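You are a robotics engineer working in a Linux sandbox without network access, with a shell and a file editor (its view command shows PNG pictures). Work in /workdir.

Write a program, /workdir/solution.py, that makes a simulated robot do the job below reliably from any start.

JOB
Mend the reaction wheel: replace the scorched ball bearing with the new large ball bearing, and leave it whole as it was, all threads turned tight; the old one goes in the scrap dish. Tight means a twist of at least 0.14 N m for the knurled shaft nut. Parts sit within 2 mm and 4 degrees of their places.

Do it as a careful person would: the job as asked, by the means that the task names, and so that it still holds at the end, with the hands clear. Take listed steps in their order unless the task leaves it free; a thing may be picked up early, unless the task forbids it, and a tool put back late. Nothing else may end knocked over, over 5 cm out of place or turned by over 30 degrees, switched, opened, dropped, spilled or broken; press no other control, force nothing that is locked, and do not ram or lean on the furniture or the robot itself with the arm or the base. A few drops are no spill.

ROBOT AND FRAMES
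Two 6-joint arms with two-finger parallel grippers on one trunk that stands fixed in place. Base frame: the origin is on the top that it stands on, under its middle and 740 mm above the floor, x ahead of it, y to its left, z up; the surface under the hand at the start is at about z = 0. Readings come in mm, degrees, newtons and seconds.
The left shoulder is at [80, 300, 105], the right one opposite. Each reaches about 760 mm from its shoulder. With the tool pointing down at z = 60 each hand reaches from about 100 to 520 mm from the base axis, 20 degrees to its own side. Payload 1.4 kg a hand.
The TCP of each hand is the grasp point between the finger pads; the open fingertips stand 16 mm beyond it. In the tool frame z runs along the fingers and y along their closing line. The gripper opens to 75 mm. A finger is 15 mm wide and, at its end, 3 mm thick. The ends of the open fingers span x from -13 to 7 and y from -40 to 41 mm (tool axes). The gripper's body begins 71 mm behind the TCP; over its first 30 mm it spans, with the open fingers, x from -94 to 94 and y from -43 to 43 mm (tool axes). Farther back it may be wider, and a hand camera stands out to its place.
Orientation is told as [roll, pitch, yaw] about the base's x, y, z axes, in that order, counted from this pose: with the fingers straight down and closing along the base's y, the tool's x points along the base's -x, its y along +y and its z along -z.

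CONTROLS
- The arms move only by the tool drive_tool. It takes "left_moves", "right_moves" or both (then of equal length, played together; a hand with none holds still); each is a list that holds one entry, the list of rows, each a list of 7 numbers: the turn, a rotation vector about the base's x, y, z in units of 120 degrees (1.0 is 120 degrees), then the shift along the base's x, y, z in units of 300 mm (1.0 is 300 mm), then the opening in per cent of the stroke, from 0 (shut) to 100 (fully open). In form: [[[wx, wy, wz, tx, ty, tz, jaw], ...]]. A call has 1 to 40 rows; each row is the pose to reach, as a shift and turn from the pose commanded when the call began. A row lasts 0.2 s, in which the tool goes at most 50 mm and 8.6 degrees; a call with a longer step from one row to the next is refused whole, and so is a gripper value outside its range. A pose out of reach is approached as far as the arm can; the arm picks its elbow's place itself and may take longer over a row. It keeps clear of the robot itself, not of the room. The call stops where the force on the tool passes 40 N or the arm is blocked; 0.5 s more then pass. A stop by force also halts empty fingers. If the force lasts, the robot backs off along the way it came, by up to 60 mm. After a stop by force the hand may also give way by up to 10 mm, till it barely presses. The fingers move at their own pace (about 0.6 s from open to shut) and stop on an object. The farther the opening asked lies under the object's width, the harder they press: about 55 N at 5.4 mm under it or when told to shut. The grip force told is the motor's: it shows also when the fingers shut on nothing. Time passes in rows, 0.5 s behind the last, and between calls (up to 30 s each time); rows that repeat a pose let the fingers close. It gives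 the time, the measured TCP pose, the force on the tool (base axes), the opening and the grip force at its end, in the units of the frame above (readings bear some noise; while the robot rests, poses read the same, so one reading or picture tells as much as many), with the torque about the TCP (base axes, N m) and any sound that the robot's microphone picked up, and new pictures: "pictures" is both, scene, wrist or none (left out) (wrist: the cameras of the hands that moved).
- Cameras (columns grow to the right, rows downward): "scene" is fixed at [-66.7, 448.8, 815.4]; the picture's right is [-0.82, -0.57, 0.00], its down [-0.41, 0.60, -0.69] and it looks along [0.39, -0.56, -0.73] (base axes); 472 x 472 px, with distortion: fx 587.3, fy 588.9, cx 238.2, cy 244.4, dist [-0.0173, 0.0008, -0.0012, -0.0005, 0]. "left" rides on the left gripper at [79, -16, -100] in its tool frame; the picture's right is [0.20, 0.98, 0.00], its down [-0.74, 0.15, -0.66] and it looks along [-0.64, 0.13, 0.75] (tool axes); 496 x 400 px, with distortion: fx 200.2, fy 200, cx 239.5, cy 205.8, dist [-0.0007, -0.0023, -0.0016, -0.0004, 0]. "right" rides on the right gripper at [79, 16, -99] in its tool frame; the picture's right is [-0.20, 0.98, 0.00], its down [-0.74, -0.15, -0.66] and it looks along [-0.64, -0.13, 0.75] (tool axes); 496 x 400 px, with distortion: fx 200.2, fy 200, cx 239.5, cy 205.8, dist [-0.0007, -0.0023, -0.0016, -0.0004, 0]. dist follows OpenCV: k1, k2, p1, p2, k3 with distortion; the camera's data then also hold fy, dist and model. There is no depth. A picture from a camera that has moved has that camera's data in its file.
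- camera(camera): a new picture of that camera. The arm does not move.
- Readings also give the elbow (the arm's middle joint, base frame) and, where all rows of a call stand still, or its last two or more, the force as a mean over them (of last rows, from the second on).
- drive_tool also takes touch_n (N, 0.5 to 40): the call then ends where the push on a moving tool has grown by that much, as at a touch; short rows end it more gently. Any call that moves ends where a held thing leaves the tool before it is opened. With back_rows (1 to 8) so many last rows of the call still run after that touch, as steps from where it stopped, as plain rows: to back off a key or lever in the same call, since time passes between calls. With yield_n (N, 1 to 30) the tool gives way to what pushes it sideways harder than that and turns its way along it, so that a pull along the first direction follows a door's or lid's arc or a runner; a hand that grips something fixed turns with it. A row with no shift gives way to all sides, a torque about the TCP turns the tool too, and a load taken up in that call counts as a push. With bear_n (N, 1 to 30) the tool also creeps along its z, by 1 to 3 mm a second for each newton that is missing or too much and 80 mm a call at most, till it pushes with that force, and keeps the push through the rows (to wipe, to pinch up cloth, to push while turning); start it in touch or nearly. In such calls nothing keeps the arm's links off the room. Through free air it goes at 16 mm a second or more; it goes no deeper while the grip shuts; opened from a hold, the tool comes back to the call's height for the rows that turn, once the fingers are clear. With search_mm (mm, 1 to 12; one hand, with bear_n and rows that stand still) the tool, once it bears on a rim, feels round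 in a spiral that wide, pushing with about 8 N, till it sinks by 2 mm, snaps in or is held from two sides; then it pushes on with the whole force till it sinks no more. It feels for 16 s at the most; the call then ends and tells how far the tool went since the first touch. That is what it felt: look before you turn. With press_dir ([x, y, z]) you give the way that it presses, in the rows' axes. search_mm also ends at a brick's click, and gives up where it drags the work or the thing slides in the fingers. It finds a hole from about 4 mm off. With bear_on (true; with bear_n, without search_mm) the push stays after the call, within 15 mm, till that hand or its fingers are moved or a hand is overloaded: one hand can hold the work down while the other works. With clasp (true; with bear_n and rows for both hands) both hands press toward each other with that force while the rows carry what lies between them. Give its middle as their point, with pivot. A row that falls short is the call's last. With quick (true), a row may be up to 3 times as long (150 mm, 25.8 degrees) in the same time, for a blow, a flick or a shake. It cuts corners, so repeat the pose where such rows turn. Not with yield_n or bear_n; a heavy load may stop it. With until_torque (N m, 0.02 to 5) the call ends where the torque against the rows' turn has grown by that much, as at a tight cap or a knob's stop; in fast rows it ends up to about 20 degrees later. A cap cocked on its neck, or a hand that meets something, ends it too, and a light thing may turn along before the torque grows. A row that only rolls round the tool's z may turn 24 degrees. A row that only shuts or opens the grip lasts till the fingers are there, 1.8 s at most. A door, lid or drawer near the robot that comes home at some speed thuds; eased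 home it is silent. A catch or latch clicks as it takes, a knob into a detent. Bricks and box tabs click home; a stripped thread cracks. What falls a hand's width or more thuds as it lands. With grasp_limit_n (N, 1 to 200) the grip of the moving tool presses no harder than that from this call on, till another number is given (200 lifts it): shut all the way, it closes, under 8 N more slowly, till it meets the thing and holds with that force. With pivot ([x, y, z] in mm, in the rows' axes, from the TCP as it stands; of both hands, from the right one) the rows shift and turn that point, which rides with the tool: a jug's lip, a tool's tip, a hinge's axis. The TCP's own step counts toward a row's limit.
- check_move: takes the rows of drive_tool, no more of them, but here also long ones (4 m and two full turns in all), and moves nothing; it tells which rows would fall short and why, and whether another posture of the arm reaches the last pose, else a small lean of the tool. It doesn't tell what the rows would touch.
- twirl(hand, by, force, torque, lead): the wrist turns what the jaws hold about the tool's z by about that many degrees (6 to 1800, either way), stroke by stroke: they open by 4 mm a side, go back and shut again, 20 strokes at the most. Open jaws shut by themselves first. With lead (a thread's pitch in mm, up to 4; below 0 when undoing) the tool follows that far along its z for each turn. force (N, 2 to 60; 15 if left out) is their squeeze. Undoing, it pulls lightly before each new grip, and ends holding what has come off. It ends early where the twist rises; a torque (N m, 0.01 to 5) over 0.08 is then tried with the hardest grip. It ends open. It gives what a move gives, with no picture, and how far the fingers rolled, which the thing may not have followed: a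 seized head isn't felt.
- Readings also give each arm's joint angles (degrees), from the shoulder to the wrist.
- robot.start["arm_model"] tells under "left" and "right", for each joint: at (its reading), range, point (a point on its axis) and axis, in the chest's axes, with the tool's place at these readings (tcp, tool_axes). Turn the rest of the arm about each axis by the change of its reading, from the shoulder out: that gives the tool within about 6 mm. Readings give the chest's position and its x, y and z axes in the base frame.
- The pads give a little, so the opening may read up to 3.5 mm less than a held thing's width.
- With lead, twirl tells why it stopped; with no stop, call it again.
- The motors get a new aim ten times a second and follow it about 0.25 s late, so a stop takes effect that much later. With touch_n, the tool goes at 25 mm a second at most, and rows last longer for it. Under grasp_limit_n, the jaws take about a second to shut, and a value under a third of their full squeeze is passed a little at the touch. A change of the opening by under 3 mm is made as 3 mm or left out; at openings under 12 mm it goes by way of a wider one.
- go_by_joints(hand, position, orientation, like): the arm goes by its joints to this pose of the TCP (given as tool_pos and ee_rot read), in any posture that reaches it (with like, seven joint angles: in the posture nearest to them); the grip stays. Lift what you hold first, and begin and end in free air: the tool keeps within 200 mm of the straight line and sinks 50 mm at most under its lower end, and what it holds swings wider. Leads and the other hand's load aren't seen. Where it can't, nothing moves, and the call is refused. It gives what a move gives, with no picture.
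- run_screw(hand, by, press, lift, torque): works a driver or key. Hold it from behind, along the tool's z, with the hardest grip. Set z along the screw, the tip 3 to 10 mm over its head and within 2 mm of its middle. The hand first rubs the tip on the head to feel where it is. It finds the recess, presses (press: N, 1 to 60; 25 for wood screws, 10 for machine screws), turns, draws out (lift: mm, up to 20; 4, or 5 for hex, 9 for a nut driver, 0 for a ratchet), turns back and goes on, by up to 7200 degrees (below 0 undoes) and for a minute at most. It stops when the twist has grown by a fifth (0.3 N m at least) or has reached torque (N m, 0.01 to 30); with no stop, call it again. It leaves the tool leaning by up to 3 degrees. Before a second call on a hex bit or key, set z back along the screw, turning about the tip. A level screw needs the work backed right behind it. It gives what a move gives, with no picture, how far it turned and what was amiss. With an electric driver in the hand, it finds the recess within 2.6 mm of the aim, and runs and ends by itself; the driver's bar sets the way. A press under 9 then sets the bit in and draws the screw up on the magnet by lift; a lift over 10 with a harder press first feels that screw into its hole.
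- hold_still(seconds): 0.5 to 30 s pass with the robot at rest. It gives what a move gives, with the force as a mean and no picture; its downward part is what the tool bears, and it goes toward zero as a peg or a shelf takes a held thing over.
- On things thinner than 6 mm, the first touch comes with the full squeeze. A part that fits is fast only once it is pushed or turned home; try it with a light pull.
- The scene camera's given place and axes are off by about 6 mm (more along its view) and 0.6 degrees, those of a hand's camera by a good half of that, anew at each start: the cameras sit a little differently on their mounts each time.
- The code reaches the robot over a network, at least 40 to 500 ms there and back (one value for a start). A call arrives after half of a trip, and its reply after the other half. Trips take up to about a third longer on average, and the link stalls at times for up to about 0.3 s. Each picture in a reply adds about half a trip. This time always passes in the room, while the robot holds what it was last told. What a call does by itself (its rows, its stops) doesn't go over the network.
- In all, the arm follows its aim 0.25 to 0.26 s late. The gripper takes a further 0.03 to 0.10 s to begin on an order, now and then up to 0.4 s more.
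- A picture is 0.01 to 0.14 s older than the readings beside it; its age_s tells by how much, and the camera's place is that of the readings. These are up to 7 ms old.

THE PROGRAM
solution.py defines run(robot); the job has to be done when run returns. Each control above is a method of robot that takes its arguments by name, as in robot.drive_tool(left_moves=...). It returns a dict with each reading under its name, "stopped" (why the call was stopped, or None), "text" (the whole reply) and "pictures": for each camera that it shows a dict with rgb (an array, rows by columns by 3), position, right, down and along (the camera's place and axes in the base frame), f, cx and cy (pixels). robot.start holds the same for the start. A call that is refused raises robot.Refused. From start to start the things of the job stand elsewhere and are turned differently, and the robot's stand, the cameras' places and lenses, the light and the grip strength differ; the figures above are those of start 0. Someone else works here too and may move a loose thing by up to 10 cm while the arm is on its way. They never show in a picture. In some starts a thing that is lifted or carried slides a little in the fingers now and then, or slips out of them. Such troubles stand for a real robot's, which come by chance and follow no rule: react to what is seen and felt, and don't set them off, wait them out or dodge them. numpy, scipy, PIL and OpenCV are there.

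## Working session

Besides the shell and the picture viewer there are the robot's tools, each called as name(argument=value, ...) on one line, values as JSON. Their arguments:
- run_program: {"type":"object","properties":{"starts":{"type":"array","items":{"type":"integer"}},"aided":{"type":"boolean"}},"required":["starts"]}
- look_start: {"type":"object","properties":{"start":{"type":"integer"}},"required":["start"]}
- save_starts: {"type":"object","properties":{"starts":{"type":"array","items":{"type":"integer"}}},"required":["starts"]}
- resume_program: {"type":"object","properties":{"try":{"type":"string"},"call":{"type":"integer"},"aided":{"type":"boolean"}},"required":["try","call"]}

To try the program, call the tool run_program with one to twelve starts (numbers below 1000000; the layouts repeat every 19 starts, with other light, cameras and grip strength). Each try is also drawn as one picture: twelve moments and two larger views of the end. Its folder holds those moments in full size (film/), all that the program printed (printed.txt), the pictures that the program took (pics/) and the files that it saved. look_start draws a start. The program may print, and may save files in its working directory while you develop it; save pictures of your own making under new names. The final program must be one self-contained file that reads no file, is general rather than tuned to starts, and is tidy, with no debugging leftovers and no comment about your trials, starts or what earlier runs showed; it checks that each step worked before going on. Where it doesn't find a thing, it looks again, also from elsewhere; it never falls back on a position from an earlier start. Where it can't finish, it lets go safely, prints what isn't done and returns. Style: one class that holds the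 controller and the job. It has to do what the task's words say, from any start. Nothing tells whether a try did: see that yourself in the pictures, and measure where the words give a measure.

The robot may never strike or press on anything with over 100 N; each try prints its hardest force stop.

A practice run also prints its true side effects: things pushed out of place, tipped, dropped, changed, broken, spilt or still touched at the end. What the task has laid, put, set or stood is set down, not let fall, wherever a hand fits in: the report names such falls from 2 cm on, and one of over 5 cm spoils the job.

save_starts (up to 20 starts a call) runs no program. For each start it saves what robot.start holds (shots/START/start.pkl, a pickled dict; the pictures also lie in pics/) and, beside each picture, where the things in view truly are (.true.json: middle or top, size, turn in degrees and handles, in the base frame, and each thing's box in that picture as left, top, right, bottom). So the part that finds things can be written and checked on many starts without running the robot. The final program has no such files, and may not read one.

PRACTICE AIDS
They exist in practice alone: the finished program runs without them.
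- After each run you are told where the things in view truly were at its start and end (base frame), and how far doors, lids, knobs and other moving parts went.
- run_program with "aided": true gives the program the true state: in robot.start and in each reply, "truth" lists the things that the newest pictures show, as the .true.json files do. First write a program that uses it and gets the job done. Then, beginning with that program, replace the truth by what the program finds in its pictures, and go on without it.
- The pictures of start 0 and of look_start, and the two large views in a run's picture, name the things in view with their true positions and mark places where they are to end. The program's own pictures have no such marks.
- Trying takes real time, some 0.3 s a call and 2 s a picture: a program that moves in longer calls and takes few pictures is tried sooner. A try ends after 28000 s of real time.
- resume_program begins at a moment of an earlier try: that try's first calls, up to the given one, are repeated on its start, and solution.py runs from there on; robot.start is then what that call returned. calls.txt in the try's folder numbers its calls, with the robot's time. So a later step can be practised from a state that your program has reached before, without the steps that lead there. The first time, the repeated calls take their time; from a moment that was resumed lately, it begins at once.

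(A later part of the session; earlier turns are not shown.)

run_program(starts=[442,443,444,445,446,447,448,449,450,451,452,453])

```text
start 442: the program ran to its end; ended at 434 s after 234 calls; force stops 0; side effects: none; picture: runs/067_start442/film.png
truly, at the start (base frame, mm): large ball bearing middle [99.0, -89.0, 5.0], turned 141.0 degrees; wheel cover middle [270.0, 80.0, 61.0], turned -90.0 degrees; scrap dish inside top [320.0, -210.0, 4.0], turned -90.0 degrees; scrap dish middle [320.0, -210.0, 11.0], turned -90.0 degrees; leaflet middle [539.0, 74.0, 133.0], turned -80.0 degrees
truly, at the end (base frame, mm): wheel cover middle [270.0, 80.0, 61.0], turned -90.0 degrees; scorched ball bearing middle [320.0, -213.0, 9.0], turned -108.0 degrees; scrap dish inside top [320.0, -210.0, 4.0], turned -90.0 degrees; scrap dish middle [320.0, -210.0, 11.0], turned -90.0 degrees; metal wrist band middle [197.0, -720.0, 30.0], turned -90.0 degrees; leaflet middle [539.0, 74.0, 133.0], turned -80.0 degrees; wrist band tester test button middle [347.0, -835.0, 83.0], slid to -0.0 (shut 0.0, open 5.0); metal wrist band middle [197.0, -862.0, 30.0], turned -60.0 degrees
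truly, parts that move: wrist band tester test button slides from 0 (shut) to 5 (open) mm: -0 at the start, -0 to -0 on the way, -0 at the end
The wheel is mended.

start 443: the program ran to its end; ended at 483 s after 222 calls; force stops 0; side effects: none; picture: runs/067_start443/film.png
truly, at the start (base frame, mm): large ball bearing middle [121.0, -24.0, 5.0], turned 176.0 degrees; wheel cover middle [270.0, 80.0, 61.0], turned -90.0 degrees; scrap dish inside top [320.0, -210.0, 4.0], turned -90.0 degrees; scrap dish middle [320.0, -210.0, 11.0], turned -90.0 degrees; leaflet middle [506.0, -50.0, 133.0], turned -92.0 degrees
truly, at the end (base frame, mm): wheel cover middle [270.0, 80.0, 61.0], turned -86.0 degrees; scorched ball bearing middle [318.0, -208.0, 9.0], turned -108.0 degrees; scrap dish inside top [320.0, -210.0, 4.0], turned -90.0 degrees; scrap dish middle [320.0, -210.0, 11.0], turned -90.0 degrees; leaflet middle [506.0, -50.0, 133.0], turned -92.0 degrees; metal wrist band middle [197.0, -720.0, 30.0], turned -90.0 degrees; wrist band tester test button middle [347.0, -835.0, 83.0], slid to -0.0 (shut 0.0, open 5.0); metal wrist band middle [197.0, -862.0, 30.0], turned -60.0 degrees
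truly, parts that move: wrist band tester test button slides from 0 (shut) to 5 (open) mm: -0 at the start, -0 to -0 on the way, -0 at the end
The wheel is mended.

start 444: the program ran to its end; ended at 476 s after 238 calls; force stops 0; side effects: none; picture: runs/067_start444/film.png
truly, at the start (base frame, mm): large ball bearing middle [165.0, -135.0, 5.0], turned 97.0 degrees; wheel cover middle [220.0, 80.0, 61.0], turned -90.0 degrees; scrap dish inside top [270.0, -210.0, 4.0], turned -90.0 degrees; scrap dish middle [270.0, -210.0, 11.0], turned -90.0 degrees; leaflet middle [470.0, -38.0, 133.0], turned -79.0 degrees
truly, at the end (base frame, mm): wheel cover middle [220.0, 80.0, 61.0], turned -90.0 degrees; scorched ball bearing middle [273.0, -211.0, 9.0], turned -105.0 degrees; scrap dish inside top [270.0, -210.0, 4.0], turned -90.0 degrees; scrap dish middle [270.0, -210.0, 11.0], turned -90.0 degrees; leaflet middle [470.0, -38.0, 133.0], turned -79.0 degrees; metal wrist band middle [147.0, -720.0, 30.0], turned -90.0 degrees; wrist band tester test button middle [297.0, -835.0, 83.0], slid to -0.0 (shut 0.0, open 5.0); metal wrist band middle [147.0, -862.0, 30.0], turned -60.0 degrees
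truly, parts that move: wrist band tester test button slides from 0 (shut) to 5 (open) mm: -0 at the start, -0 to -0 on the way, -0 at the end
The wheel is mended.

start 445: the program ran to its end; ended at 537 s after 283 calls; force stops 0; side effects: none; picture: runs/067_start445/film.png
truly, at the start (base frame, mm): large ball bearing middle [361.0, -66.0, 5.0], turned 98.0 degrees; wheel cover middle [270.0, 80.0, 61.0], turned -90.0 degrees; scrap dish inside top [320.0, -210.0, 4.0], turned -90.0 degrees; scrap dish middle [320.0, -210.0, 11.0], turned -90.0 degrees; leaflet middle [539.0, 156.0, 133.0], turned -91.0 degrees
truly, at the end (base frame, mm): wheel cover middle [270.0, 80.0, 61.0], turned -86.0 degrees; scorched ball bearing middle [322.0, -214.0, 9.0], turned -107.0 degrees; scrap dish inside top [320.0, -210.0, 4.0], turned -90.0 degrees; scrap dish middle [320.0, -210.0, 11.0], turned -90.0 degrees; metal wrist band middle [197.0, -720.0, 30.0], turned -90.0 degrees; wrist band tester test button middle [347.0, -835.0, 83.0], slid to -0.0 (shut 0.0, open 5.0); leaflet middle [539.0, 156.0, 133.0], turned -91.0 degrees; metal wrist band middle [197.0, -862.0, 30.0], turned -60.0 degrees
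truly, parts that move: wrist band tester test button slides from 0 (shut) to 5 (open) mm: -0 at the start, -0 to -0 on the way, -0 at the end
Trying again, as the old bearing slipped out of the fingers.
Trying again, as the cover slipped out of the fingers.
The wheel is mended.

start 446: the program ran to its end; ended at 553 s after 246 calls; force stops 0; side effects: none; picture: runs/067_start446/film.png
truly, at the start (base frame, mm): large ball bearing middle [212.0, -89.0, 5.0], turned -63.0 degrees; wheel cover middle [170.0, 80.0, 61.0], turned -90.0 degrees; scrap dish inside top [220.0, -210.0, 4.0], turned -90.0 degrees; scrap dish middle [220.0, -210.0, 11.0], turned -90.0 degrees; leaflet middle [395.0, -40.0, 133.0], turned -84.0 degrees
truly, at the end (base frame, mm): wheel cover middle [170.0, 80.0, 61.0], turned -95.0 degrees; scorched ball bearing middle [220.0, -211.0, 9.0], turned -99.0 degrees; scrap dish inside top [220.0, -210.0, 4.0], turned -90.0 degrees; scrap dish middle [220.0, -210.0, 11.0], turned -90.0 degrees; leaflet middle [395.0, -40.0, 133.0], turned -84.0 degrees; metal wrist band middle [97.0, -720.0, 30.0], turned -90.0 degrees; wrist band tester test button middle [247.0, -835.0, 83.0], slid to -0.0 (shut 0.0, open 5.0); metal wrist band middle [97.0, -862.0, 30.0], turned -60.0 degrees
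truly, parts that move: wrist band tester test button slides from 0 (shut) to 5 (open) mm: -0 at the start, -0 to -0 on the way, -0 at the end
The wheel is mended.

start 447: the program ran to its end; ended at 497 s after 269 calls; force stops 0; side effects: none; picture: runs/067_start447/film.png
truly, at the start (base frame, mm): large ball bearing middle [194.0, -114.0, 5.0], turned 148.0 degrees; wheel cover middle [270.0, 30.0, 61.0], turned -90.0 degrees; scrap dish inside top [292.0, -178.0, 4.0], turned -87.0 degrees; scrap dish middle [292.0, -178.0, 11.0], turned -87.0 degrees; leaflet middle [556.0, 86.0, 133.0], turned -85.0 degrees
truly, at the end (base frame, mm): wheel cover middle [270.0, 30.0, 61.0], turned -77.0 degrees; scorched ball bearing middle [294.0, -180.0, 9.0], turned -104.0 degrees; scrap dish inside top [291.0, -178.0, 4.0], turned -87.0 degrees; scrap dish middle [291.0, -178.0, 11.0], turned -87.0 degrees; metal wrist band middle [197.0, -770.0, 30.0], turned -90.0 degrees; leaflet middle [556.0, 86.0, 133.0], turned -85.0 degrees
Trying again, as the cover slipped out of the fingers.
Trying again, as the cover slipped out of the fingers.
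The wheel is mended.

start 448: the program ran to its end; ended at 487 s after 225 calls; force stops 0; side effects: none; picture: runs/067_start448/film.png
truly, at the start (base frame, mm): large ball bearing middle [73.0, 106.0, 5.0], turned 106.0 degrees; wheel cover middle [270.0, 180.0, 61.0], turned -90.0 degrees; scrap dish inside top [247.0, -61.0, 4.0], turned -8.0 degrees; leaflet middle [555.0, 79.0, 133.0], turned -95.0 degrees; scrap dish middle [247.0, -61.0, 11.0], turned -8.0 degrees
truly, at the end (base frame, mm): wheel cover middle [270.0, 180.0, 61.0], turned -87.0 degrees; scorched ball bearing middle [247.0, -62.0, 9.0], turned -123.0 degrees; scrap dish inside top [248.0, -60.0, 4.0], turned -8.0 degrees; scrap dish middle [248.0, -60.0, 11.0], turned -8.0 degrees; metal wrist band middle [197.0, -620.0, 30.0], turned -90.0 degrees; wrist band tester test button middle [347.0, -735.0, 83.0], slid to -0.0 (shut 0.0, open 5.0); metal wrist band middle [197.0, -762.0, 30.0], turned -60.0 degrees; leaflet middle [555.0, 79.0, 133.0], turned -95.0 degrees
truly, parts that move: wrist band tester test button slides from 0 (shut) to 5 (open) mm: -0 at the start, -0 to -0 on the way, -0 at the end
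The wheel is mended.

start 449: the program ran to its end; ended at 431 s after 224 calls; force stops 0; side effects: none; picture: runs/067_start449/film.png
truly, at the start (base frame, mm): large ball bearing middle [78.0, -52.0, 5.0], turned -161.0 degrees; wheel cover middle [220.0, 130.0, 61.0], turned -90.0 degrees; scrap dish inside top [270.0, -160.0, 4.0], turned -90.0 degrees; scrap dish middle [270.0, -160.0, 11.0], turned -90.0 degrees; leaflet middle [489.0, 147.0, 133.0], turned -82.0 degrees
truly, at the end (base frame, mm): wheel cover middle [220.0, 130.0, 61.0], turned -90.0 degrees; scorched ball bearing middle [272.0, -160.0, 9.0], turned -109.0 degrees; scrap dish inside top [270.0, -160.0, 4.0], turned -90.0 degrees; scrap dish middle [270.0, -160.0, 11.0], turned -90.0 degrees; metal wrist band middle [147.0, -670.0, 30.0], turned -90.0 degrees; leaflet middle [489.0, 147.0, 133.0], turned -82.0 degrees; metal wrist band middle [147.0, -812.0, 30.0], turned -60.0 degrees
truly, parts that move: wrist band tester test button slides from 0 (shut) to 5 (open) mm: -0 at the start, -0 to -0 on the way, -0 at the end
The wheel is mended.

start 450: the program ran to its end; ended at 513 s after 246 calls; force stops 0; side effects: none; picture: runs/067_start450/film.png
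truly, at the start (base frame, mm): large ball bearing middle [89.0, -87.0, 5.0], turned -97.0 degrees; wheel cover middle [270.0, 80.0, 61.0], turned -90.0 degrees; scrap dish inside top [320.0, -210.0, 4.0], turned -90.0 degrees; scrap dish middle [320.0, -210.0, 11.0], turned -90.0 degrees; leaflet middle [476.0, 170.0, 133.0], turned -92.0 degrees
truly, at the end (base frame, mm): wheel cover middle [270.0, 80.0, 61.0], turned -88.0 degrees; scorched ball bearing middle [318.0, -212.0, 9.0], turned -107.0 degrees; scrap dish inside top [320.0, -210.0, 4.0], turned -90.0 degrees; scrap dish middle [320.0, -210.0, 11.0], turned -90.0 degrees; metal wrist band middle [197.0, -720.0, 30.0], turned -90.0 degrees; wrist band tester test button middle [347.0, -835.0, 83.0], slid to -0.0 (shut 0.0, open 5.0); leaflet middle [476.0, 170.0, 133.0], turned -92.0 degrees; metal wrist band middle [197.0, -862.0, 30.0], turned -60.0 degrees
truly, parts that move: wrist band tester test button slides from 0 (shut) to 5 (open) mm: -0 at the start, -0 to -0 on the way, -0 at the end
The wheel is mended.

start 451: the program ran to its end; ended at 513 s after 225 calls; force stops 0; side effects: none; picture: runs/067_start451/film.png
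truly, at the start (base frame, mm): large ball bearing middle [86.0, 70.0, 5.0], turned 171.0 degrees; wheel cover middle [220.0, 130.0, 61.0], turned -90.0 degrees; scrap dish inside top [257.0, -41.0, 4.0], turned -104.0 degrees; leaflet middle [438.0, 131.0, 133.0], turned -93.0 degrees; scrap dish middle [257.0, -41.0, 11.0], turned -104.0 degrees
truly, at the end (base frame, mm): wheel cover middle [220.0, 130.0, 61.0], turned -90.0 degrees; scorched ball bearing middle [258.0, -41.0, 9.0], turned -105.0 degrees; scrap dish inside top [257.0, -41.0, 4.0], turned -104.0 degrees; scrap dish middle [257.0, -41.0, 11.0], turned -104.0 degrees; leaflet middle [438.0, 131.0, 133.0], turned -93.0 degrees; metal wrist band middle [147.0, -670.0, 30.0], turned -90.0 degrees; metal wrist band middle [147.0, -812.0, 30.0], turned -60.0 degrees
truly, parts that move: wrist band tester test button slides from 0 (shut) to 5 (open) mm: -0 at the start, -0 to -0 on the way, -0 at the end
The wheel is mended.

start 452: the program ran to its end; ended at 445 s after 236 calls; force stops 0; side effects: none; picture: runs/067_start452/film.png
truly, at the start (base frame, mm): wheel cover middle [270.0, 80.0, 61.0], turned -90.0 degrees; scrap dish inside top [173.0, -166.0, 4.0], turned 121.0 degrees; leaflet middle [562.0, 165.0, 133.0], turned -87.0 degrees; scrap dish middle [173.0, -166.0, 11.0], turned 121.0 degrees
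truly, at the end (base frame, mm): wheel cover middle [270.0, 80.0, 61.0], turned -90.0 degrees; scorched ball bearing middle [173.0, -166.0, 9.0], turned -120.0 degrees; scrap dish inside top [173.0, -166.0, 4.0], turned 121.0 degrees; scrap dish middle [173.0, -166.0, 11.0], turned 121.0 degrees; metal wrist band middle [197.0, -720.0, 30.0], turned -90.0 degrees; wrist band tester test button middle [347.0, -835.0, 83.0], slid to -0.0 (shut 0.0, open 5.0); metal wrist band middle [197.0, -862.0, 30.0], turned -60.0 degrees
truly, parts that move: wrist band tester test button slides from 0 (shut) to 5 (open) mm: -0 at the start, -0 to -0 on the way, -0 at the end
The wheel is mended.

start 453: the program ran to its end; ended at 474 s after 264 calls; force stops 0; side effects: none; picture: runs/067_start453/film.png
truly, at the start (base frame, mm): large ball bearing middle [128.0, 80.0, 5.0], turned 132.0 degrees; wheel cover middle [270.0, 80.0, 61.0], turned -90.0 degrees; scrap dish inside top [291.0, -94.0, 4.0], turned 104.0 degrees; scrap dish middle [291.0, -94.0, 11.0], turned 104.0 degrees; leaflet middle [519.0, -31.0, 133.0], turned -99.0 degrees
truly, at the end (base frame, mm): wheel cover middle [270.0, 80.0, 61.0], turned -90.0 degrees; scorched ball bearing middle [292.0, -97.0, 9.0], turned -104.0 degrees; scrap dish inside top [291.0, -94.0, 4.0], turned 104.0 degrees; scrap dish middle [291.0, -94.0, 11.0], turned 104.0 degrees; leaflet middle [519.0, -31.0, 133.0], turned -99.0 degrees; metal wrist band middle [197.0, -720.0, 30.0], turned -90.0 degrees; wrist band tester test button middle [347.0, -835.0, 83.0], slid to -0.0 (shut 0.0, open 5.0); metal wrist band middle [197.0, -862.0, 30.0], turned -60.0 degrees
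truly, parts that move: wrist band tester test button slides from 0 (shut) to 5 (open) mm: -0 at the start, -0 to -0 on the way, -0 at the end
Trying again, as the cover slipped out of the fingers.
The wheel is mended.
```

```bash
cd /workdir && cp solution.py dev/final_067.py && mkdir -p dev/bak13 && cp dev/p*.py dev/bak13/ && ls runs/067_start447 runs/067_start447/film && cat runs/067_start447/printed.txt
```

```text
runs/067_start447:
calls.txt
film
film.png
pics
printed.txt
solution.py

runs/067_start447/film:
00_0s.png
01_33s.png
02_58s.png
03_78s.png
04_109s.png
05_139s.png
06_179s.png
07_224s.png
08_279s.png
09_328s.png
10_409s.png
11_497s.png
Trying again, as the cover slipped out of the fingers.
Trying again, as the cover slipped out of the fingers.
The wheel is mended.
```

View /workdir/runs/067_start447/film.png

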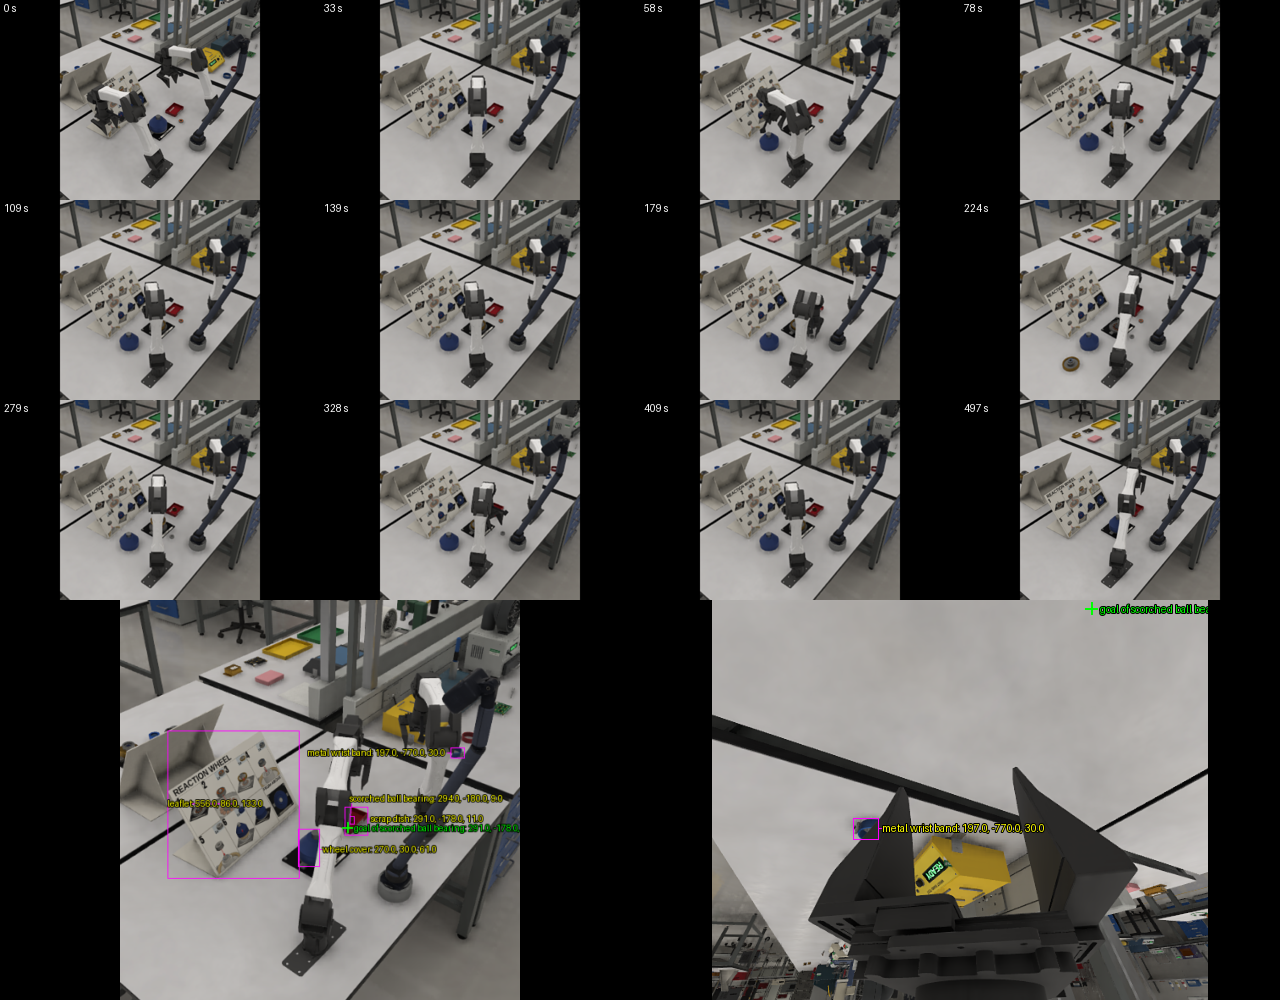

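```bash
cd /workdir && ls runs/067_start447/pics | head -150 | tr '\n' ' '; echo; cat dev/mont.py; sed -n 1,140p solution.py
```

```text
000_left.json 000_left.png 000_right.json 000_right.png 000_scene.json 000_scene.png 002_left.json 002_left.png 004_left.json 004_left.png 005_left.json 005_left.png 006_left.json 006_left.png 008_left.json 008_left.png 011_left.json 011_left.png 012_left.json 012_left.png 013_left.json 013_left.png 022_left.json 022_left.png 023_left.json 023_left.png 024_left.json 024_left.png 025_left.json 025_left.png 031_left.json 031_left.png 035_left.json 035_left.png 037_left.json 037_left.png 040_left.json 040_left.png 044_left.json 044_left.png 047_left.json 047_left.png 050_left.json 050_left.png 052_left.json 052_left.png 053_left.json 053_left.png 054_left.json 054_left.png 058_left.json 058_left.png 060_left.json 060_left.png 064_left.json 064_left.png 068_left.json 068_left.png 072_left.json 072_left.png 073_left.json 073_left.png 074_left.json 074_left.png 078_left.json 078_left.png 080_left.json 080_left.png 081_left.json 081_left.png 082_left.json 082_left.png 086_left.json 086_left.png 090_left.json 090_left.png 094_left.json 094_left.png 100_left.json 100_left.png 109_left.json 109_left.png 113_left.json 113_left.png 115_left.json 115_left.png 116_left.json 116_left.png 117_left.json 117_left.png 118_left.json 118_left.png 128_left.json 128_left.png 132_left.json 132_left.png 134_left.json 134_left.png 135_left.json 135_left.png 137_left.json 137_left.png 146_left.json 146_left.png 151_left.json 151_left.png 154_left.json 154_left.png 155_left.json 155_left.png 156_left.json 156_left.png 159_left.json 159_left.png 161_left.json 161_left.png 162_left.json 162_left.png 163_left.json 163_left.png 177_left.json 177_left.png 180_left.json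 180_left.png 182_left.json 182_left.png 183_left.json 183_left.png 184_left.json 184_left.png 186_left.json 186_left.png 188_left.json 188_left.png 189_left.json 189_left.png 203_left.json 203_left.png 204_left.json 204_left.png 206_left.json 206_left.png 209_left.json 209_left.png 212_left.json 212_left.png 216_left.json 216_left.png 219_left.json 219_left.png 
import sys
from PIL import Image, ImageDraw
# usage: mont.py out cols scale [crop=x0,y0,x1,y1] files...
out,cols,sc=sys.argv[1],int(sys.argv[2]),float(sys.argv[3]); fs=sys.argv[4:]; crop=None; flip=False
if fs[0]=='flip': flip=True; fs=fs[1:]
if fs[0].startswith('crop='): crop=tuple(map(int,fs[0][5:].split(','))); fs=fs[1:]
ims=[]
for f in fs:
    im=Image.open(f).convert('RGB')
    if crop: im=im.crop(crop)
    if flip: im=im.rotate(180)
    im=im.resize((int(im.width*sc),int(im.height*sc)),Image.LANCZOS)
    ImageDraw.Draw(im).text((3,3),'/'.join(f.split('/')[-3:]).replace('/pics','').replace('.png',''),fill=(255,255,0)); ims.append(im)
w=max(i.width for i in ims);h=max(i.height for i in ims)
W=Image.new('RGB',(w*min(cols,len(ims)),h*((len(ims)+cols-1)//cols)))
for k,i in enumerate(ims): W.paste(i,(w*(k%cols),h*(k//cols)))
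W.save(out)
"""Mend the reaction wheel: swap its scorched ball bearing for the new one.

Lengths are in mm, angles in degrees, forces in N. A pose is a 4 x 4 matrix in the base frame, and
a twist is a shift and a rotation vector about the pose's own origin, both along the base's axes.
"""
from copy import copy
from functools import partial
from itertools import product
from types import SimpleNamespace

import cv2
import numpy as np
from scipy import linalg, ndimage
from scipy.spatial.transform import Rotation

UP = np.array([0.0, 0.0, 1.0])
DOWN = np.diag([-1.0, 1.0, -1.0])

# Joints: spring rate in N mm per degree, the lag that friction causes, the gears' play each way.
STIFFNESS = np.array([1400.0, 1400.0, 1400.0, 175.0, 175.0, 87.0])
FRICTION = np.array([0.45, 0.7, 0.6, 0.3, 0.5, 0.65])
BACKLASH = np.array([0.15, 0, 0, 0, 0.1, 0.15])
SLACK = 1.5  # how much of the margin to its limits a joint may use once a move is planned

# Hand, in tool axes. A finger's y counts outward from its pad.
FINGER_EDGE = np.array([[-32.9, 0, -20], [-6.06, 0, 16], [7, 0, 16], [7, 2.72, 16],
                        [7, 7.5, -11.2], [7, 23.7, -50]])
FINGER_SECTIONS = [(16, -6.1, 2.8), (-11.2, -26.4, 7.5), (-60, -63, 28)]  # z, least x, thickness
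BODY = [(-94, 5), (-45, 45), (-190, -66)]
CAMERA_BODY = [(55, 105), (-38, 38), (-135, -76)]
CARRIAGE = [(-95, -70), (5, 36), (-70, -52)]  # at the root of each finger
PAD_MIDDLE = np.array([-1.0, 0.0, 10.0])
PICK_LEANS = range(-35, 36, 5)  # how far the hand may lean outward to pick a part up
PUT_LEANS = (-8, 42)  # and to put it down

# Weights on linear red, green and blue that bring a colour out.
LIGHT = np.array([1, 1, 1], np.float32) / 3
WARM = np.array([1, 0, -1], np.float32)
BLUE = -WARM
NOT_RED = np.array([-0.4, 0.7, 0.7], np.float32)


def warm_hue(low, high, least):
    """A test for colours between red (0) and yellow (1) that are at least that strong."""
    return lambda r, g, b: ((r - b > least) & (r > 1.8 * b)
                            & (g - b > low * (r - b)) & (g - b < high * (r - b)))


def is_blue(r, g, b):
    return (b - r > 0.04) & (b > 1.7 * r)


def is_dim(r, g, b):
    return g < 0.45


def is_dark_spot(r, g, b):
    surround = cv2.morphologyEx(g.copy(), cv2.MORPH_CLOSE, np.ones((21, 21), np.uint8))
    return g < np.minimum(0.45 * surround, 0.1)


def part_model(profile, rings, hull=0, under=None, lip=None, tint=None, **figures):
    return SimpleNamespace(profile=profile, radius=profile[0][1], top=profile[-1][0], rings=rings,
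                           hull=profile[:hull], under=under, lip=lip,
                           tint=tint or (rings[0][1] + rings[1][1]) / 2, **figures)


def bearing_model(radius, rings, **figures):
    return part_model([(0, radius), (10, radius)], rings, under=rings, width=2 * radius, weight=0.4,
                      **figures)


# profile: (height, radius) from the foot up; seat: the foot's height in the wheel; gates: heights
# over the seat at which it is centred on its way down; snug: the height under which the wheel holds
# it; width: the diameter that is gripped; toe: the fingertips' height over the foot in a grip.
# rings: (height, radius, side) of round edges, side being 1 where the channel rises outward by at
# least step; hull: so much of the profile makes a silhouette that is fitted instead; under: the
# rings that it shows when turned over; lip: the radius of an edge at the foot, of which only the
# near side shows then; tint: the radius at which its colour shows best.
PARTS = {
    'cover': part_model(
        [(0, 56.5), (35.5, 56.5), (69.5, 30.1), (86, 15)], [(69.5, 30.1, 1), (35.5, 56.5, -1)],
        hull=3, seat=18, gates=(68, 12), snug=8, width=30, toe=70.5, weight=2.0,
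        colour=is_blue, channel=BLUE, step=0.012),
    'nut': part_model(
        [(0, 14), (14, 14)], [(14, 4.4, 1), (14, 14, 1)], under=[(14, 4.4, 1), (12, 14, 1)],
        lip=8.1, seat=65, gates=(13.5,), snug=7, width=28, toe=2.5, weight=0.5,
        colour=is_dark_spot, channel=LIGHT, step=0.02),
    'flywheel': part_model(
        [(0, 47), (14.5, 47), (37, 14)], [(14.5, 38, 1), (14.5, 46.95, -1)],
        seat=27, gates=(53,), snug=38, width=43, toe=14, weight=3.7,
        colour=warm_hue(0.35, 0.7, 0.05), channel=WARM, step=0.03),
    'small bearing': bearing_model(
        14, [(10.3, 8.6, 1), (10.3, 11.2, -1)], seat=54, gates=(26, 14), snug=10, toe=3,
        colour=is_blue, channel=BLUE, step=0.02),
    'old bearing': bearing_model(
        16, [(10.5, 8.9, -1), (10.5, 13, 1)], seat=26, gates=(), snug=38, toe=1,
        colour=warm_hue(0.15, 0.45, 0.015), tint=7, channel=WARM, step=0.004),
    'new bearing': bearing_model(
        16, [(10.7, 8.9, 1), (10.7, 12.9, -1)], seat=26, gates=(54, 41), snug=38, toe=2.2,
        colour=warm_hue(0.09, 0.35, 0.25), channel=WARM, step=0.06),
}
# Ways in which a dropped part may lie: (tilt, count of directions), and heights on the jig.
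TILTS = [(0, 1), (22, 6), (45, 10), (68, 12), (90, 14)]
LEDGES = (8, 22, 40, 62)
DISH = SimpleNamespace(spans=[(-55, 55), (-40, 40), (0, 22)], top=22, floor=4,
                       colour=warm_hue(-0.15, 0.08, 0.07))
PLATE = np.array([[75.0, -80], [75, 80], [-75, 80], [-75, -80]])
LABEL = np.array([[-61.5, -60], [-72.3, -60], [-72.3, 60], [-61.5, 60]])
PLATE_TOP = 8.0
TRAY = [(8, 57), (24, 57), (36, 16), (76, 5)]
SHAFT_TIP = 75.0
PITCH = 1.25
ATTEMPTS = 7  # tries at each step
SETBACKS = (RuntimeError, LookupError, ValueError, cv2.error)
HOME = 2.0  # a part that is seen lower than this over its seat is home
TIGHT = 0.2  # N m at which a stroke ends; 0.14 is asked for
NUT_SQUEEZE = 42  # holds that twist, but lets the fingers slip before the thread is overloaded
STROKE = 110.0  # the hand rolls this far each way to turn the nut
# Places to look from: the hand's distance from its column, height and outward lean.
HIGH_STAND = (205, 200, 12)
SEARCH_STANDS = [(190, 135, -8), (260, 160, 6), (360, 160, 14), (450, 150, 22)]
SIDE_ROOM = (330, 250)  # how far a search may go out past a column: high up, and near the table
REST = (-48, 227, 185, 10)  # where the idle hand waits; its direction comes first
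OTHER = {'left': 'right', 'right': 'left'}
LEAFLET_GAP = 150.0  # nothing that is nearer behind the shaft is taken for the leaflet's print
WIDE_REACHES = (12, 8, 5, 3, 2, 1.5)  # pixels searched for edges while the arm's errors are unknown


def turn(vector):
    return cv2.Rodrigues(np.radians(np.asarray(vector, float)))[0]


def pose(position, rotation=np.eye(3)):
    result = np.eye(4)
    result[:3, :3], result[:3, 3] = rotation, position
    return result


def carry(frame, points):
```

```bash
cd /workdir && P=runs/067_start447/pics; ls $P/*_left.png | tail -12; python3 dev/mont.py /tmp/m.png 3 1.0 $P/004_left.png $P/005_left.png $P/006_left.png $(ls $P/*_left.png | tail -6)
```

```text
runs/067_start447/pics/285_left.png
runs/067_start447/pics/286_left.png
runs/067_start447/pics/287_left.png
runs/067_start447/pics/289_left.png
runs/067_start447/pics/291_left.png
runs/067_start447/pics/292_left.png
runs/067_start447/pics/293_left.png
runs/067_start447/pics/294_left.png
runs/067_start447/pics/295_left.png
runs/067_start447/pics/306_left.png
runs/067_start447/pics/308_left.png
runs/067_start447/pics/310_left.png
```

View /tmp/m.png

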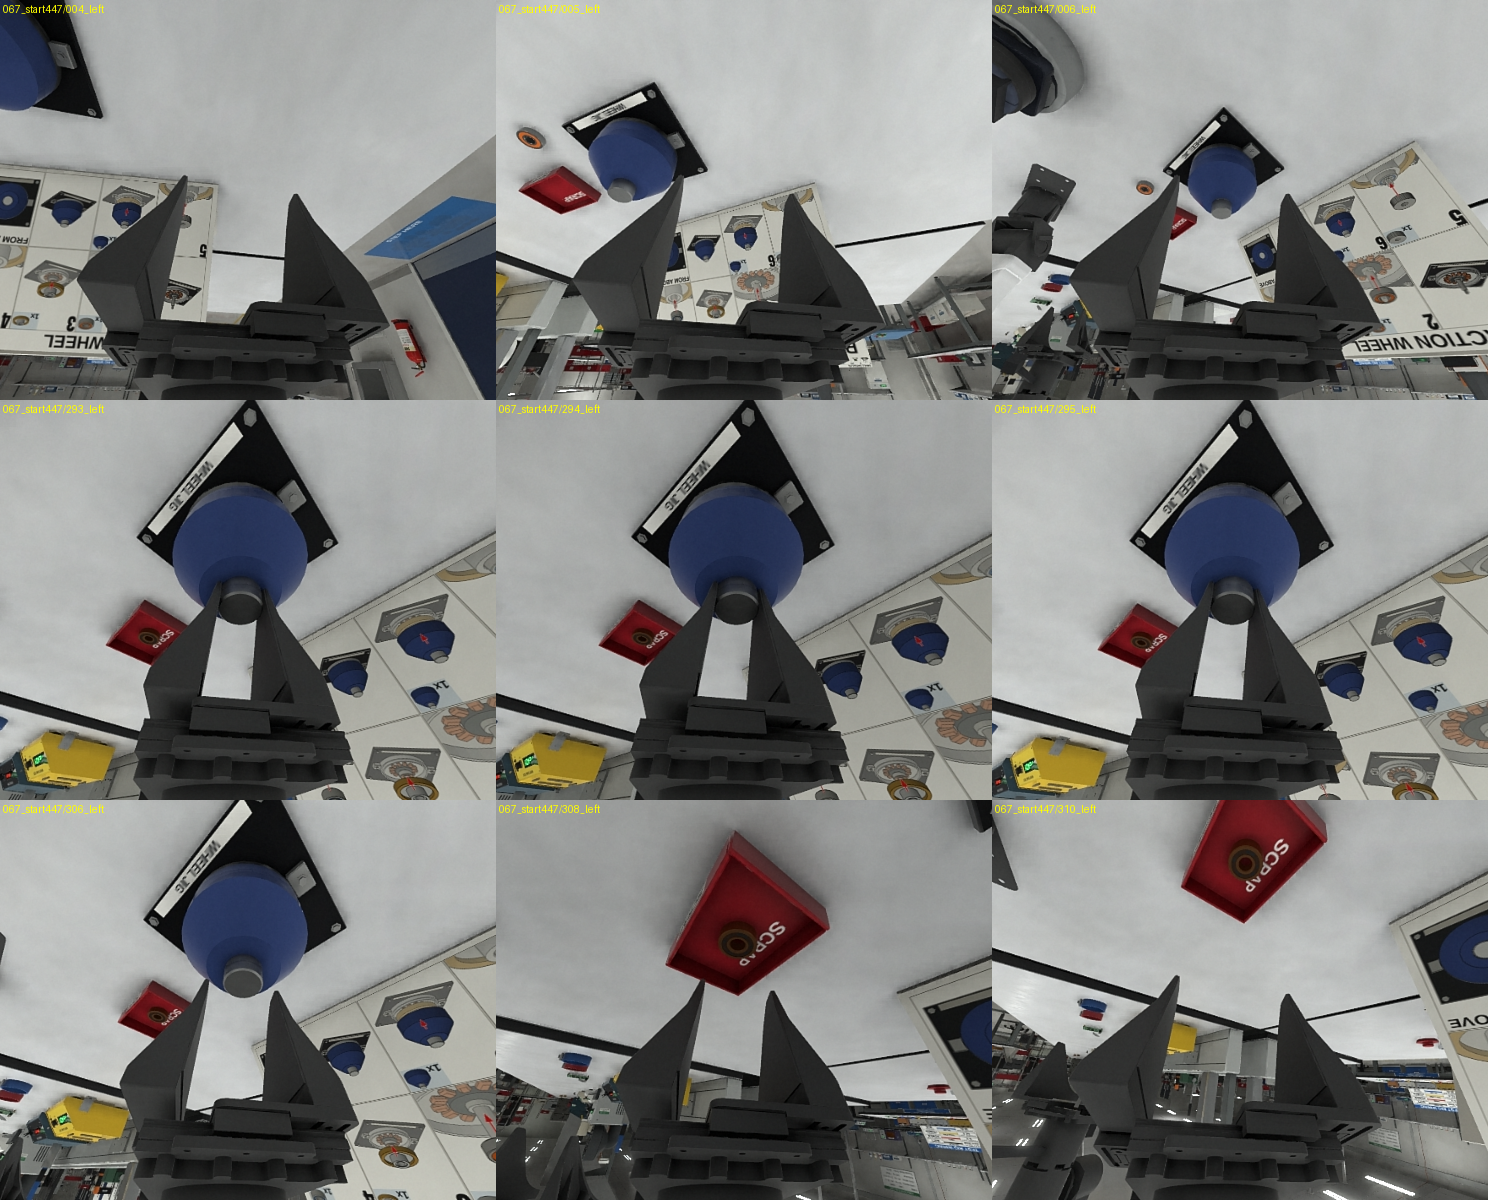

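run_program(starts=[454,455,456,457,458,459,460,461,462,463,464,465])

```text
start 454: the program ran to its end; ended at 505 s after 239 calls; force stops 0; side effects: none; picture: runs/068_start454/film.png
truly, at the start (base frame, mm): large ball bearing middle [129.0, 48.0, 5.0], turned 164.0 degrees; wheel cover middle [270.0, 80.0, 61.0], turned -90.0 degrees; scrap dish inside top [298.0, -102.0, 4.0], turned 81.0 degrees; scrap dish middle [298.0, -102.0, 11.0], turned 81.0 degrees; leaflet middle [550.0, 29.0, 133.0], turned -103.0 degrees
truly, at the end (base frame, mm): wheel cover middle [270.0, 80.0, 61.0], turned -97.0 degrees; scorched ball bearing middle [298.0, -104.0, 9.0], turned -104.0 degrees; scrap dish inside top [298.0, -102.0, 4.0], turned 82.0 degrees; scrap dish middle [298.0, -102.0, 11.0], turned 82.0 degrees; leaflet middle [550.0, 29.0, 133.0], turned -103.0 degrees; metal wrist band middle [197.0, -720.0, 30.0], turned -90.0 degrees; wrist band tester test button middle [347.0, -835.0, 83.0], slid to -0.0 (shut 0.0, open 5.0); metal wrist band middle [197.0, -862.0, 30.0], turned -60.0 degrees
truly, parts that move: wrist band tester test button slides from 0 (shut) to 5 (open) mm: -0 at the start, -0 to -0 on the way, -0 at the end
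The wheel is mended.

start 455: the program ran to its end; ended at 493 s after 247 calls; force stops 0; side effects: none; picture: runs/068_start455/film.png
truly, at the start (base frame, mm): large ball bearing middle [126.0, 196.0, 5.0], turned -130.0 degrees; wheel cover middle [270.0, 180.0, 61.0], turned -90.0 degrees; scrap dish inside top [276.0, -7.0, 4.0], turned 2.0 degrees; leaflet middle [512.0, 130.0, 133.0], turned -78.0 degrees; scrap dish middle [276.0, -7.0, 11.0], turned 2.0 degrees
truly, at the end (base frame, mm): wheel cover middle [270.0, 180.0, 61.0], turned -90.0 degrees; scorched ball bearing middle [276.0, -9.0, 9.0], turned -116.0 degrees; scrap dish inside top [276.0, -7.0, 4.0], turned 2.0 degrees; scrap dish middle [276.0, -7.0, 11.0], turned 2.0 degrees; metal wrist band middle [197.0, -620.0, 30.0], turned -90.0 degrees; leaflet middle [512.0, 130.0, 133.0], turned -78.0 degrees; wrist band tester test button middle [347.0, -735.0, 83.0], slid to -0.0 (shut 0.0, open 5.0); metal wrist band middle [197.0, -762.0, 30.0], turned -60.0 degrees
truly, parts that move: wrist band tester test button slides from 0 (shut) to 5 (open) mm: -0 at the start, -0 to -0 on the way, -0 at the end
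The wheel is mended.

start 456: the program ran to its end; ended at 443 s after 228 calls; force stops 0; side effects: none; picture: runs/068_start456/film.png
truly, at the start (base frame, mm): large ball bearing middle [182.0, -40.0, 5.0], turned 69.0 degrees; wheel cover middle [270.0, 80.0, 61.0], turned -90.0 degrees; scrap dish inside top [320.0, -210.0, 4.0], turned -90.0 degrees; scrap dish middle [320.0, -210.0, 11.0], turned -90.0 degrees; leaflet middle [584.0, -38.0, 133.0], turned -91.0 degrees
truly, at the end (base frame, mm): wheel cover middle [270.0, 80.0, 61.0], turned -90.0 degrees; scorched ball bearing middle [326.0, -214.0, 9.0], turned -105.0 degrees; scrap dish inside top [320.0, -210.0, 4.0], turned -90.0 degrees; scrap dish middle [320.0, -210.0, 11.0], turned -90.0 degrees; metal wrist band middle [197.0, -720.0, 30.0], turned -90.0 degrees; leaflet middle [584.0, -38.0, 133.0], turned -91.0 degrees; wrist band tester test button middle [347.0, -835.0, 83.0], slid to -0.0 (shut 0.0, open 5.0); metal wrist band middle [197.0, -862.0, 30.0], turned -60.0 degrees
truly, parts that move: wrist band tester test button slides from 0 (shut) to 5 (open) mm: -0 at the start, -0 to -0 on the way, -0 at the end
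The wheel is mended.

start 457: the program ran to its end; ended at 442 s after 231 calls; force stops 0; side effects: none; picture: runs/068_start457/film.png
truly, at the start (base frame, mm): large ball bearing middle [108.0, -43.0, 5.0], turned 98.0 degrees; wheel cover middle [170.0, 80.0, 61.0], turned -90.0 degrees; scrap dish inside top [220.0, -210.0, 4.0], turned -90.0 degrees; scrap dish middle [220.0, -210.0, 11.0], turned -90.0 degrees; leaflet middle [474.0, -15.0, 133.0], turned -78.0 degrees
truly, at the end (base frame, mm): wheel cover middle [170.0, 80.0, 61.0], turned -91.0 degrees; scorched ball bearing middle [221.0, -211.0, 9.0], turned -98.0 degrees; scrap dish inside top [220.0, -210.0, 4.0], turned -90.0 degrees; scrap dish middle [220.0, -210.0, 11.0], turned -90.0 degrees; leaflet middle [474.0, -15.0, 133.0], turned -78.0 degrees; metal wrist band middle [97.0, -720.0, 30.0], turned -90.0 degrees; wrist band tester test button middle [247.0, -835.0, 83.0], slid to -0.0 (shut 0.0, open 5.0)
truly, parts that move: wrist band tester test button slides from 0 (shut) to 5 (open) mm: -0 at the start, -0 to -0 on the way, -0 at the end
The wheel is mended.

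start 458: the program ran to its end; ended at 495 s after 250 calls; force stops 0; side effects: none; picture: runs/068_start458/film.png
truly, at the start (base frame, mm): large ball bearing middle [137.0, -141.0, 5.0], turned -111.0 degrees; wheel cover middle [220.0, 30.0, 61.0], turned -90.0 degrees; scrap dish inside top [270.0, -260.0, 4.0], turned -90.0 degrees; scrap dish middle [270.0, -260.0, 11.0], turned -90.0 degrees; leaflet middle [510.0, -56.0, 133.0], turned -74.0 degrees
truly, at the end (base frame, mm): wheel cover middle [220.0, 30.0, 61.0], turned -91.0 degrees; scorched ball bearing middle [275.0, -263.0, 9.0], turned -102.0 degrees; scrap dish inside top [270.0, -260.0, 4.0], turned -90.0 degrees; scrap dish middle [270.0, -260.0, 11.0], turned -90.0 degrees; leaflet middle [510.0, -56.0, 133.0], turned -74.0 degrees; metal wrist band middle [147.0, -770.0, 30.0], turned -90.0 degrees
truly, parts that move: wrist band tester test button slides from 0 (shut) to 5 (open) mm: -0 at the start, -0 to -0 on the way, -0 at the end
Trying again, as the new bearing slipped out of the fingers.
The wheel is mended.

start 459: the program ran to its end; ended at 444 s after 235 calls; force stops 0; side effects: none; picture: runs/068_start459/film.png
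truly, at the start (base frame, mm): large ball bearing middle [280.0, -59.0, 5.0], turned 163.0 degrees; wheel cover middle [270.0, 80.0, 61.0], turned -90.0 degrees; scrap dish inside top [320.0, -210.0, 4.0], turned -90.0 degrees; scrap dish middle [320.0, -210.0, 11.0], turned -90.0 degrees; leaflet middle [489.0, -29.0, 133.0], turned -88.0 degrees
truly, at the end (base frame, mm): wheel cover middle [270.0, 80.0, 61.0], turned -90.0 degrees; scorched ball bearing middle [322.0, -215.0, 9.0], turned -108.0 degrees; scrap dish inside top [320.0, -210.0, 4.0], turned -90.0 degrees; scrap dish middle [320.0, -210.0, 11.0], turned -90.0 degrees; leaflet middle [489.0, -29.0, 133.0], turned -88.0 degrees; metal wrist band middle [197.0, -720.0, 30.0], turned -90.0 degrees; wrist band tester test button middle [347.0, -835.0, 83.0], slid to -0.0 (shut 0.0, open 5.0); metal wrist band middle [197.0, -862.0, 30.0], turned -60.0 degrees
truly, parts that move: wrist band tester test button slides from 0 (shut) to 5 (open) mm: -0 at the start, -0 to -0 on the way, -0 at the end
The wheel is mended.

start 460: the program ran to its end; ended at 449 s after 243 calls; force stops 0; side effects: none; picture: runs/068_start460/film.png
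truly, at the start (base frame, mm): large ball bearing middle [53.0, 124.0, 5.0], turned -17.0 degrees; wheel cover middle [270.0, 180.0, 61.0], turned -90.0 degrees; leaflet middle [539.0, 178.0, 133.0], turned -94.0 degrees; scrap dish middle [320.0, -110.0, 11.0], turned -90.0 degrees
truly, at the end (base frame, mm): wheel cover middle [270.0, 180.0, 61.0], turned -90.0 degrees; scorched ball bearing middle [323.0, -109.0, 9.0], turned -117.0 degrees; scrap dish inside top [317.0, -112.0, 4.0], turned -90.0 degrees; scrap dish middle [317.0, -112.0, 11.0], turned -90.0 degrees; metal wrist band middle [197.0, -620.0, 30.0], turned -90.0 degrees; wrist band tester test button middle [347.0, -735.0, 83.0], slid to -0.0 (shut 0.0, open 5.0); metal wrist band middle [197.0, -762.0, 30.0], turned -60.0 degrees; leaflet middle [539.0, 178.0, 133.0], turned -94.0 degrees
truly, parts that move: wrist band tester test button slides from 0 (shut) to 5 (open) mm: -0 at the start, -0 to -0 on the way, -0 at the end
The wheel is mended.

start 461: the program ran to its end; ended at 425 s after 225 calls; force stops 0; side effects: none; picture: runs/068_start461/film.png
truly, at the start (base frame, mm): large ball bearing middle [99.0, -89.0, 5.0], turned 141.0 degrees; wheel cover middle [270.0, 80.0, 61.0], turned -90.0 degrees; scrap dish inside top [320.0, -210.0, 4.0], turned -90.0 degrees; scrap dish middle [320.0, -210.0, 11.0], turned -90.0 degrees; leaflet middle [539.0, 74.0, 133.0], turned -80.0 degrees
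truly, at the end (base frame, mm): wheel cover middle [270.0, 80.0, 61.0], turned -88.0 degrees; scorched ball bearing middle [321.0, -212.0, 9.0], turned -108.0 degrees; scrap dish inside top [320.0, -210.0, 4.0], turned -90.0 degrees; scrap dish middle [320.0, -210.0, 11.0], turned -90.0 degrees; metal wrist band middle [197.0, -720.0, 30.0], turned -90.0 degrees; leaflet middle [539.0, 74.0, 133.0], turned -80.0 degrees; wrist band tester test button middle [347.0, -835.0, 83.0], slid to -0.0 (shut 0.0, open 5.0); metal wrist band middle [197.0, -862.0, 30.0], turned -60.0 degrees
truly, parts that move: wrist band tester test button slides from 0 (shut) to 5 (open) mm: -0 at the start, -0 to -0 on the way, -0 at the end
The wheel is mended.

start 462: the program ran to its end; ended at 506 s after 224 calls; force stops 0; side effects: none; picture: runs/068_start462/film.png
truly, at the start (base frame, mm): large ball bearing middle [121.0, -24.0, 5.0], turned 176.0 degrees; wheel cover middle [270.0, 80.0, 61.0], turned -90.0 degrees; scrap dish inside top [320.0, -210.0, 4.0], turned -90.0 degrees; scrap dish middle [320.0, -210.0, 11.0], turned -90.0 degrees; leaflet middle [506.0, -50.0, 133.0], turned -92.0 degrees
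truly, at the end (base frame, mm): wheel cover middle [270.0, 80.0, 61.0], turned -89.0 degrees; scorched ball bearing middle [324.0, -213.0, 9.0], turned -106.0 degrees; scrap dish inside top [320.0, -210.0, 4.0], turned -90.0 degrees; scrap dish middle [320.0, -210.0, 11.0], turned -90.0 degrees; leaflet middle [506.0, -50.0, 133.0], turned -92.0 degrees; metal wrist band middle [197.0, -720.0, 30.0], turned -90.0 degrees; wrist band tester test button middle [347.0, -835.0, 83.0], slid to -0.0 (shut 0.0, open 5.0); metal wrist band middle [197.0, -862.0, 30.0], turned -60.0 degrees
truly, parts that move: wrist band tester test button slides from 0 (shut) to 5 (open) mm: -0 at the start, -0 to -0 on the way, -0 at the end
The wheel is mended.

start 463: the program ran to its end; ended at 412 s after 218 calls; force stops 0; side effects: none; picture: runs/068_start463/film.png
truly, at the start (base frame, mm): large ball bearing middle [165.0, -135.0, 5.0], turned 97.0 degrees; wheel cover middle [220.0, 80.0, 61.0], turned -90.0 degrees; scrap dish inside top [270.0, -210.0, 4.0], turned -90.0 degrees; scrap dish middle [270.0, -210.0, 11.0], turned -90.0 degrees; leaflet middle [470.0, -38.0, 133.0], turned -79.0 degrees
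truly, at the end (base frame, mm): wheel cover middle [220.0, 80.0, 61.0], turned -91.0 degrees; scorched ball bearing middle [270.0, -212.0, 9.0], turned -105.0 degrees; scrap dish inside top [270.0, -210.0, 4.0], turned -90.0 degrees; scrap dish middle [270.0, -210.0, 11.0], turned -90.0 degrees; leaflet middle [470.0, -38.0, 133.0], turned -79.0 degrees; metal wrist band middle [147.0, -720.0, 30.0], turned -90.0 degrees; wrist band tester test button middle [297.0, -835.0, 83.0], slid to -0.0 (shut 0.0, open 5.0); metal wrist band middle [147.0, -862.0, 30.0], turned -60.0 degrees
truly, parts that move: wrist band tester test button slides from 0 (shut) to 5 (open) mm: -0 at the start, -0 to -0 on the way, -0 at the end
The wheel is mended.

start 464: the program ran to its end; ended at 451 s after 240 calls; force stops 0; side effects: none; picture: runs/068_start464/film.png
truly, at the start (base frame, mm): large ball bearing middle [361.0, -66.0, 5.0], turned 98.0 degrees; wheel cover middle [270.0, 80.0, 61.0], turned -90.0 degrees; scrap dish inside top [320.0, -210.0, 4.0], turned -90.0 degrees; scrap dish middle [320.0, -210.0, 11.0], turned -90.0 degrees; leaflet middle [539.0, 156.0, 133.0], turned -91.0 degrees
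truly, at the end (base frame, mm): wheel cover middle [270.0, 80.0, 61.0], turned -89.0 degrees; scorched ball bearing middle [318.0, -208.0, 9.0], turned -106.0 degrees; scrap dish inside top [320.0, -210.0, 4.0], turned -90.0 degrees; scrap dish middle [320.0, -210.0, 11.0], turned -90.0 degrees; metal wrist band middle [197.0, -720.0, 30.0], turned -90.0 degrees; wrist band tester test button middle [347.0, -835.0, 83.0], slid to -0.0 (shut 0.0, open 5.0); metal wrist band middle [197.0, -862.0, 30.0], turned -60.0 degrees; leaflet middle [539.0, 156.0, 133.0], turned -91.0 degrees
truly, parts that move: wrist band tester test button slides from 0 (shut) to 5 (open) mm: -0 at the start, -0 to -0 on the way, -0 at the end
The wheel is mended.

start 465: the program ran to its end; ended at 428 s after 237 calls; force stops 0; side effects: none; picture: runs/068_start465/film.png
truly, at the start (base frame, mm): large ball bearing middle [212.0, -89.0, 5.0], turned -63.0 degrees; wheel cover middle [170.0, 80.0, 61.0], turned -90.0 degrees; scrap dish inside top [220.0, -210.0, 4.0], turned -90.0 degrees; scrap dish middle [220.0, -210.0, 11.0], turned -90.0 degrees; leaflet middle [395.0, -40.0, 133.0], turned -84.0 degrees
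truly, at the end (base frame, mm): wheel cover middle [170.0, 80.0, 61.0], turned -91.0 degrees; scorched ball bearing middle [223.0, -208.0, 9.0], turned -97.0 degrees; scrap dish inside top [220.0, -210.0, 4.0], turned -90.0 degrees; scrap dish middle [220.0, -210.0, 11.0], turned -90.0 degrees; leaflet middle [395.0, -40.0, 133.0], turned -84.0 degrees; metal wrist band middle [97.0, -720.0, 30.0], turned -90.0 degrees; wrist band tester test button middle [247.0, -835.0, 83.0], slid to -0.0 (shut 0.0, open 5.0); metal wrist band middle [97.0, -862.0, 30.0], turned -60.0 degrees
truly, parts that move: wrist band tester test button slides from 0 (shut) to 5 (open) mm: -0 at the start, -0 to -0 on the way, -0 at the end
The wheel is mended.
```

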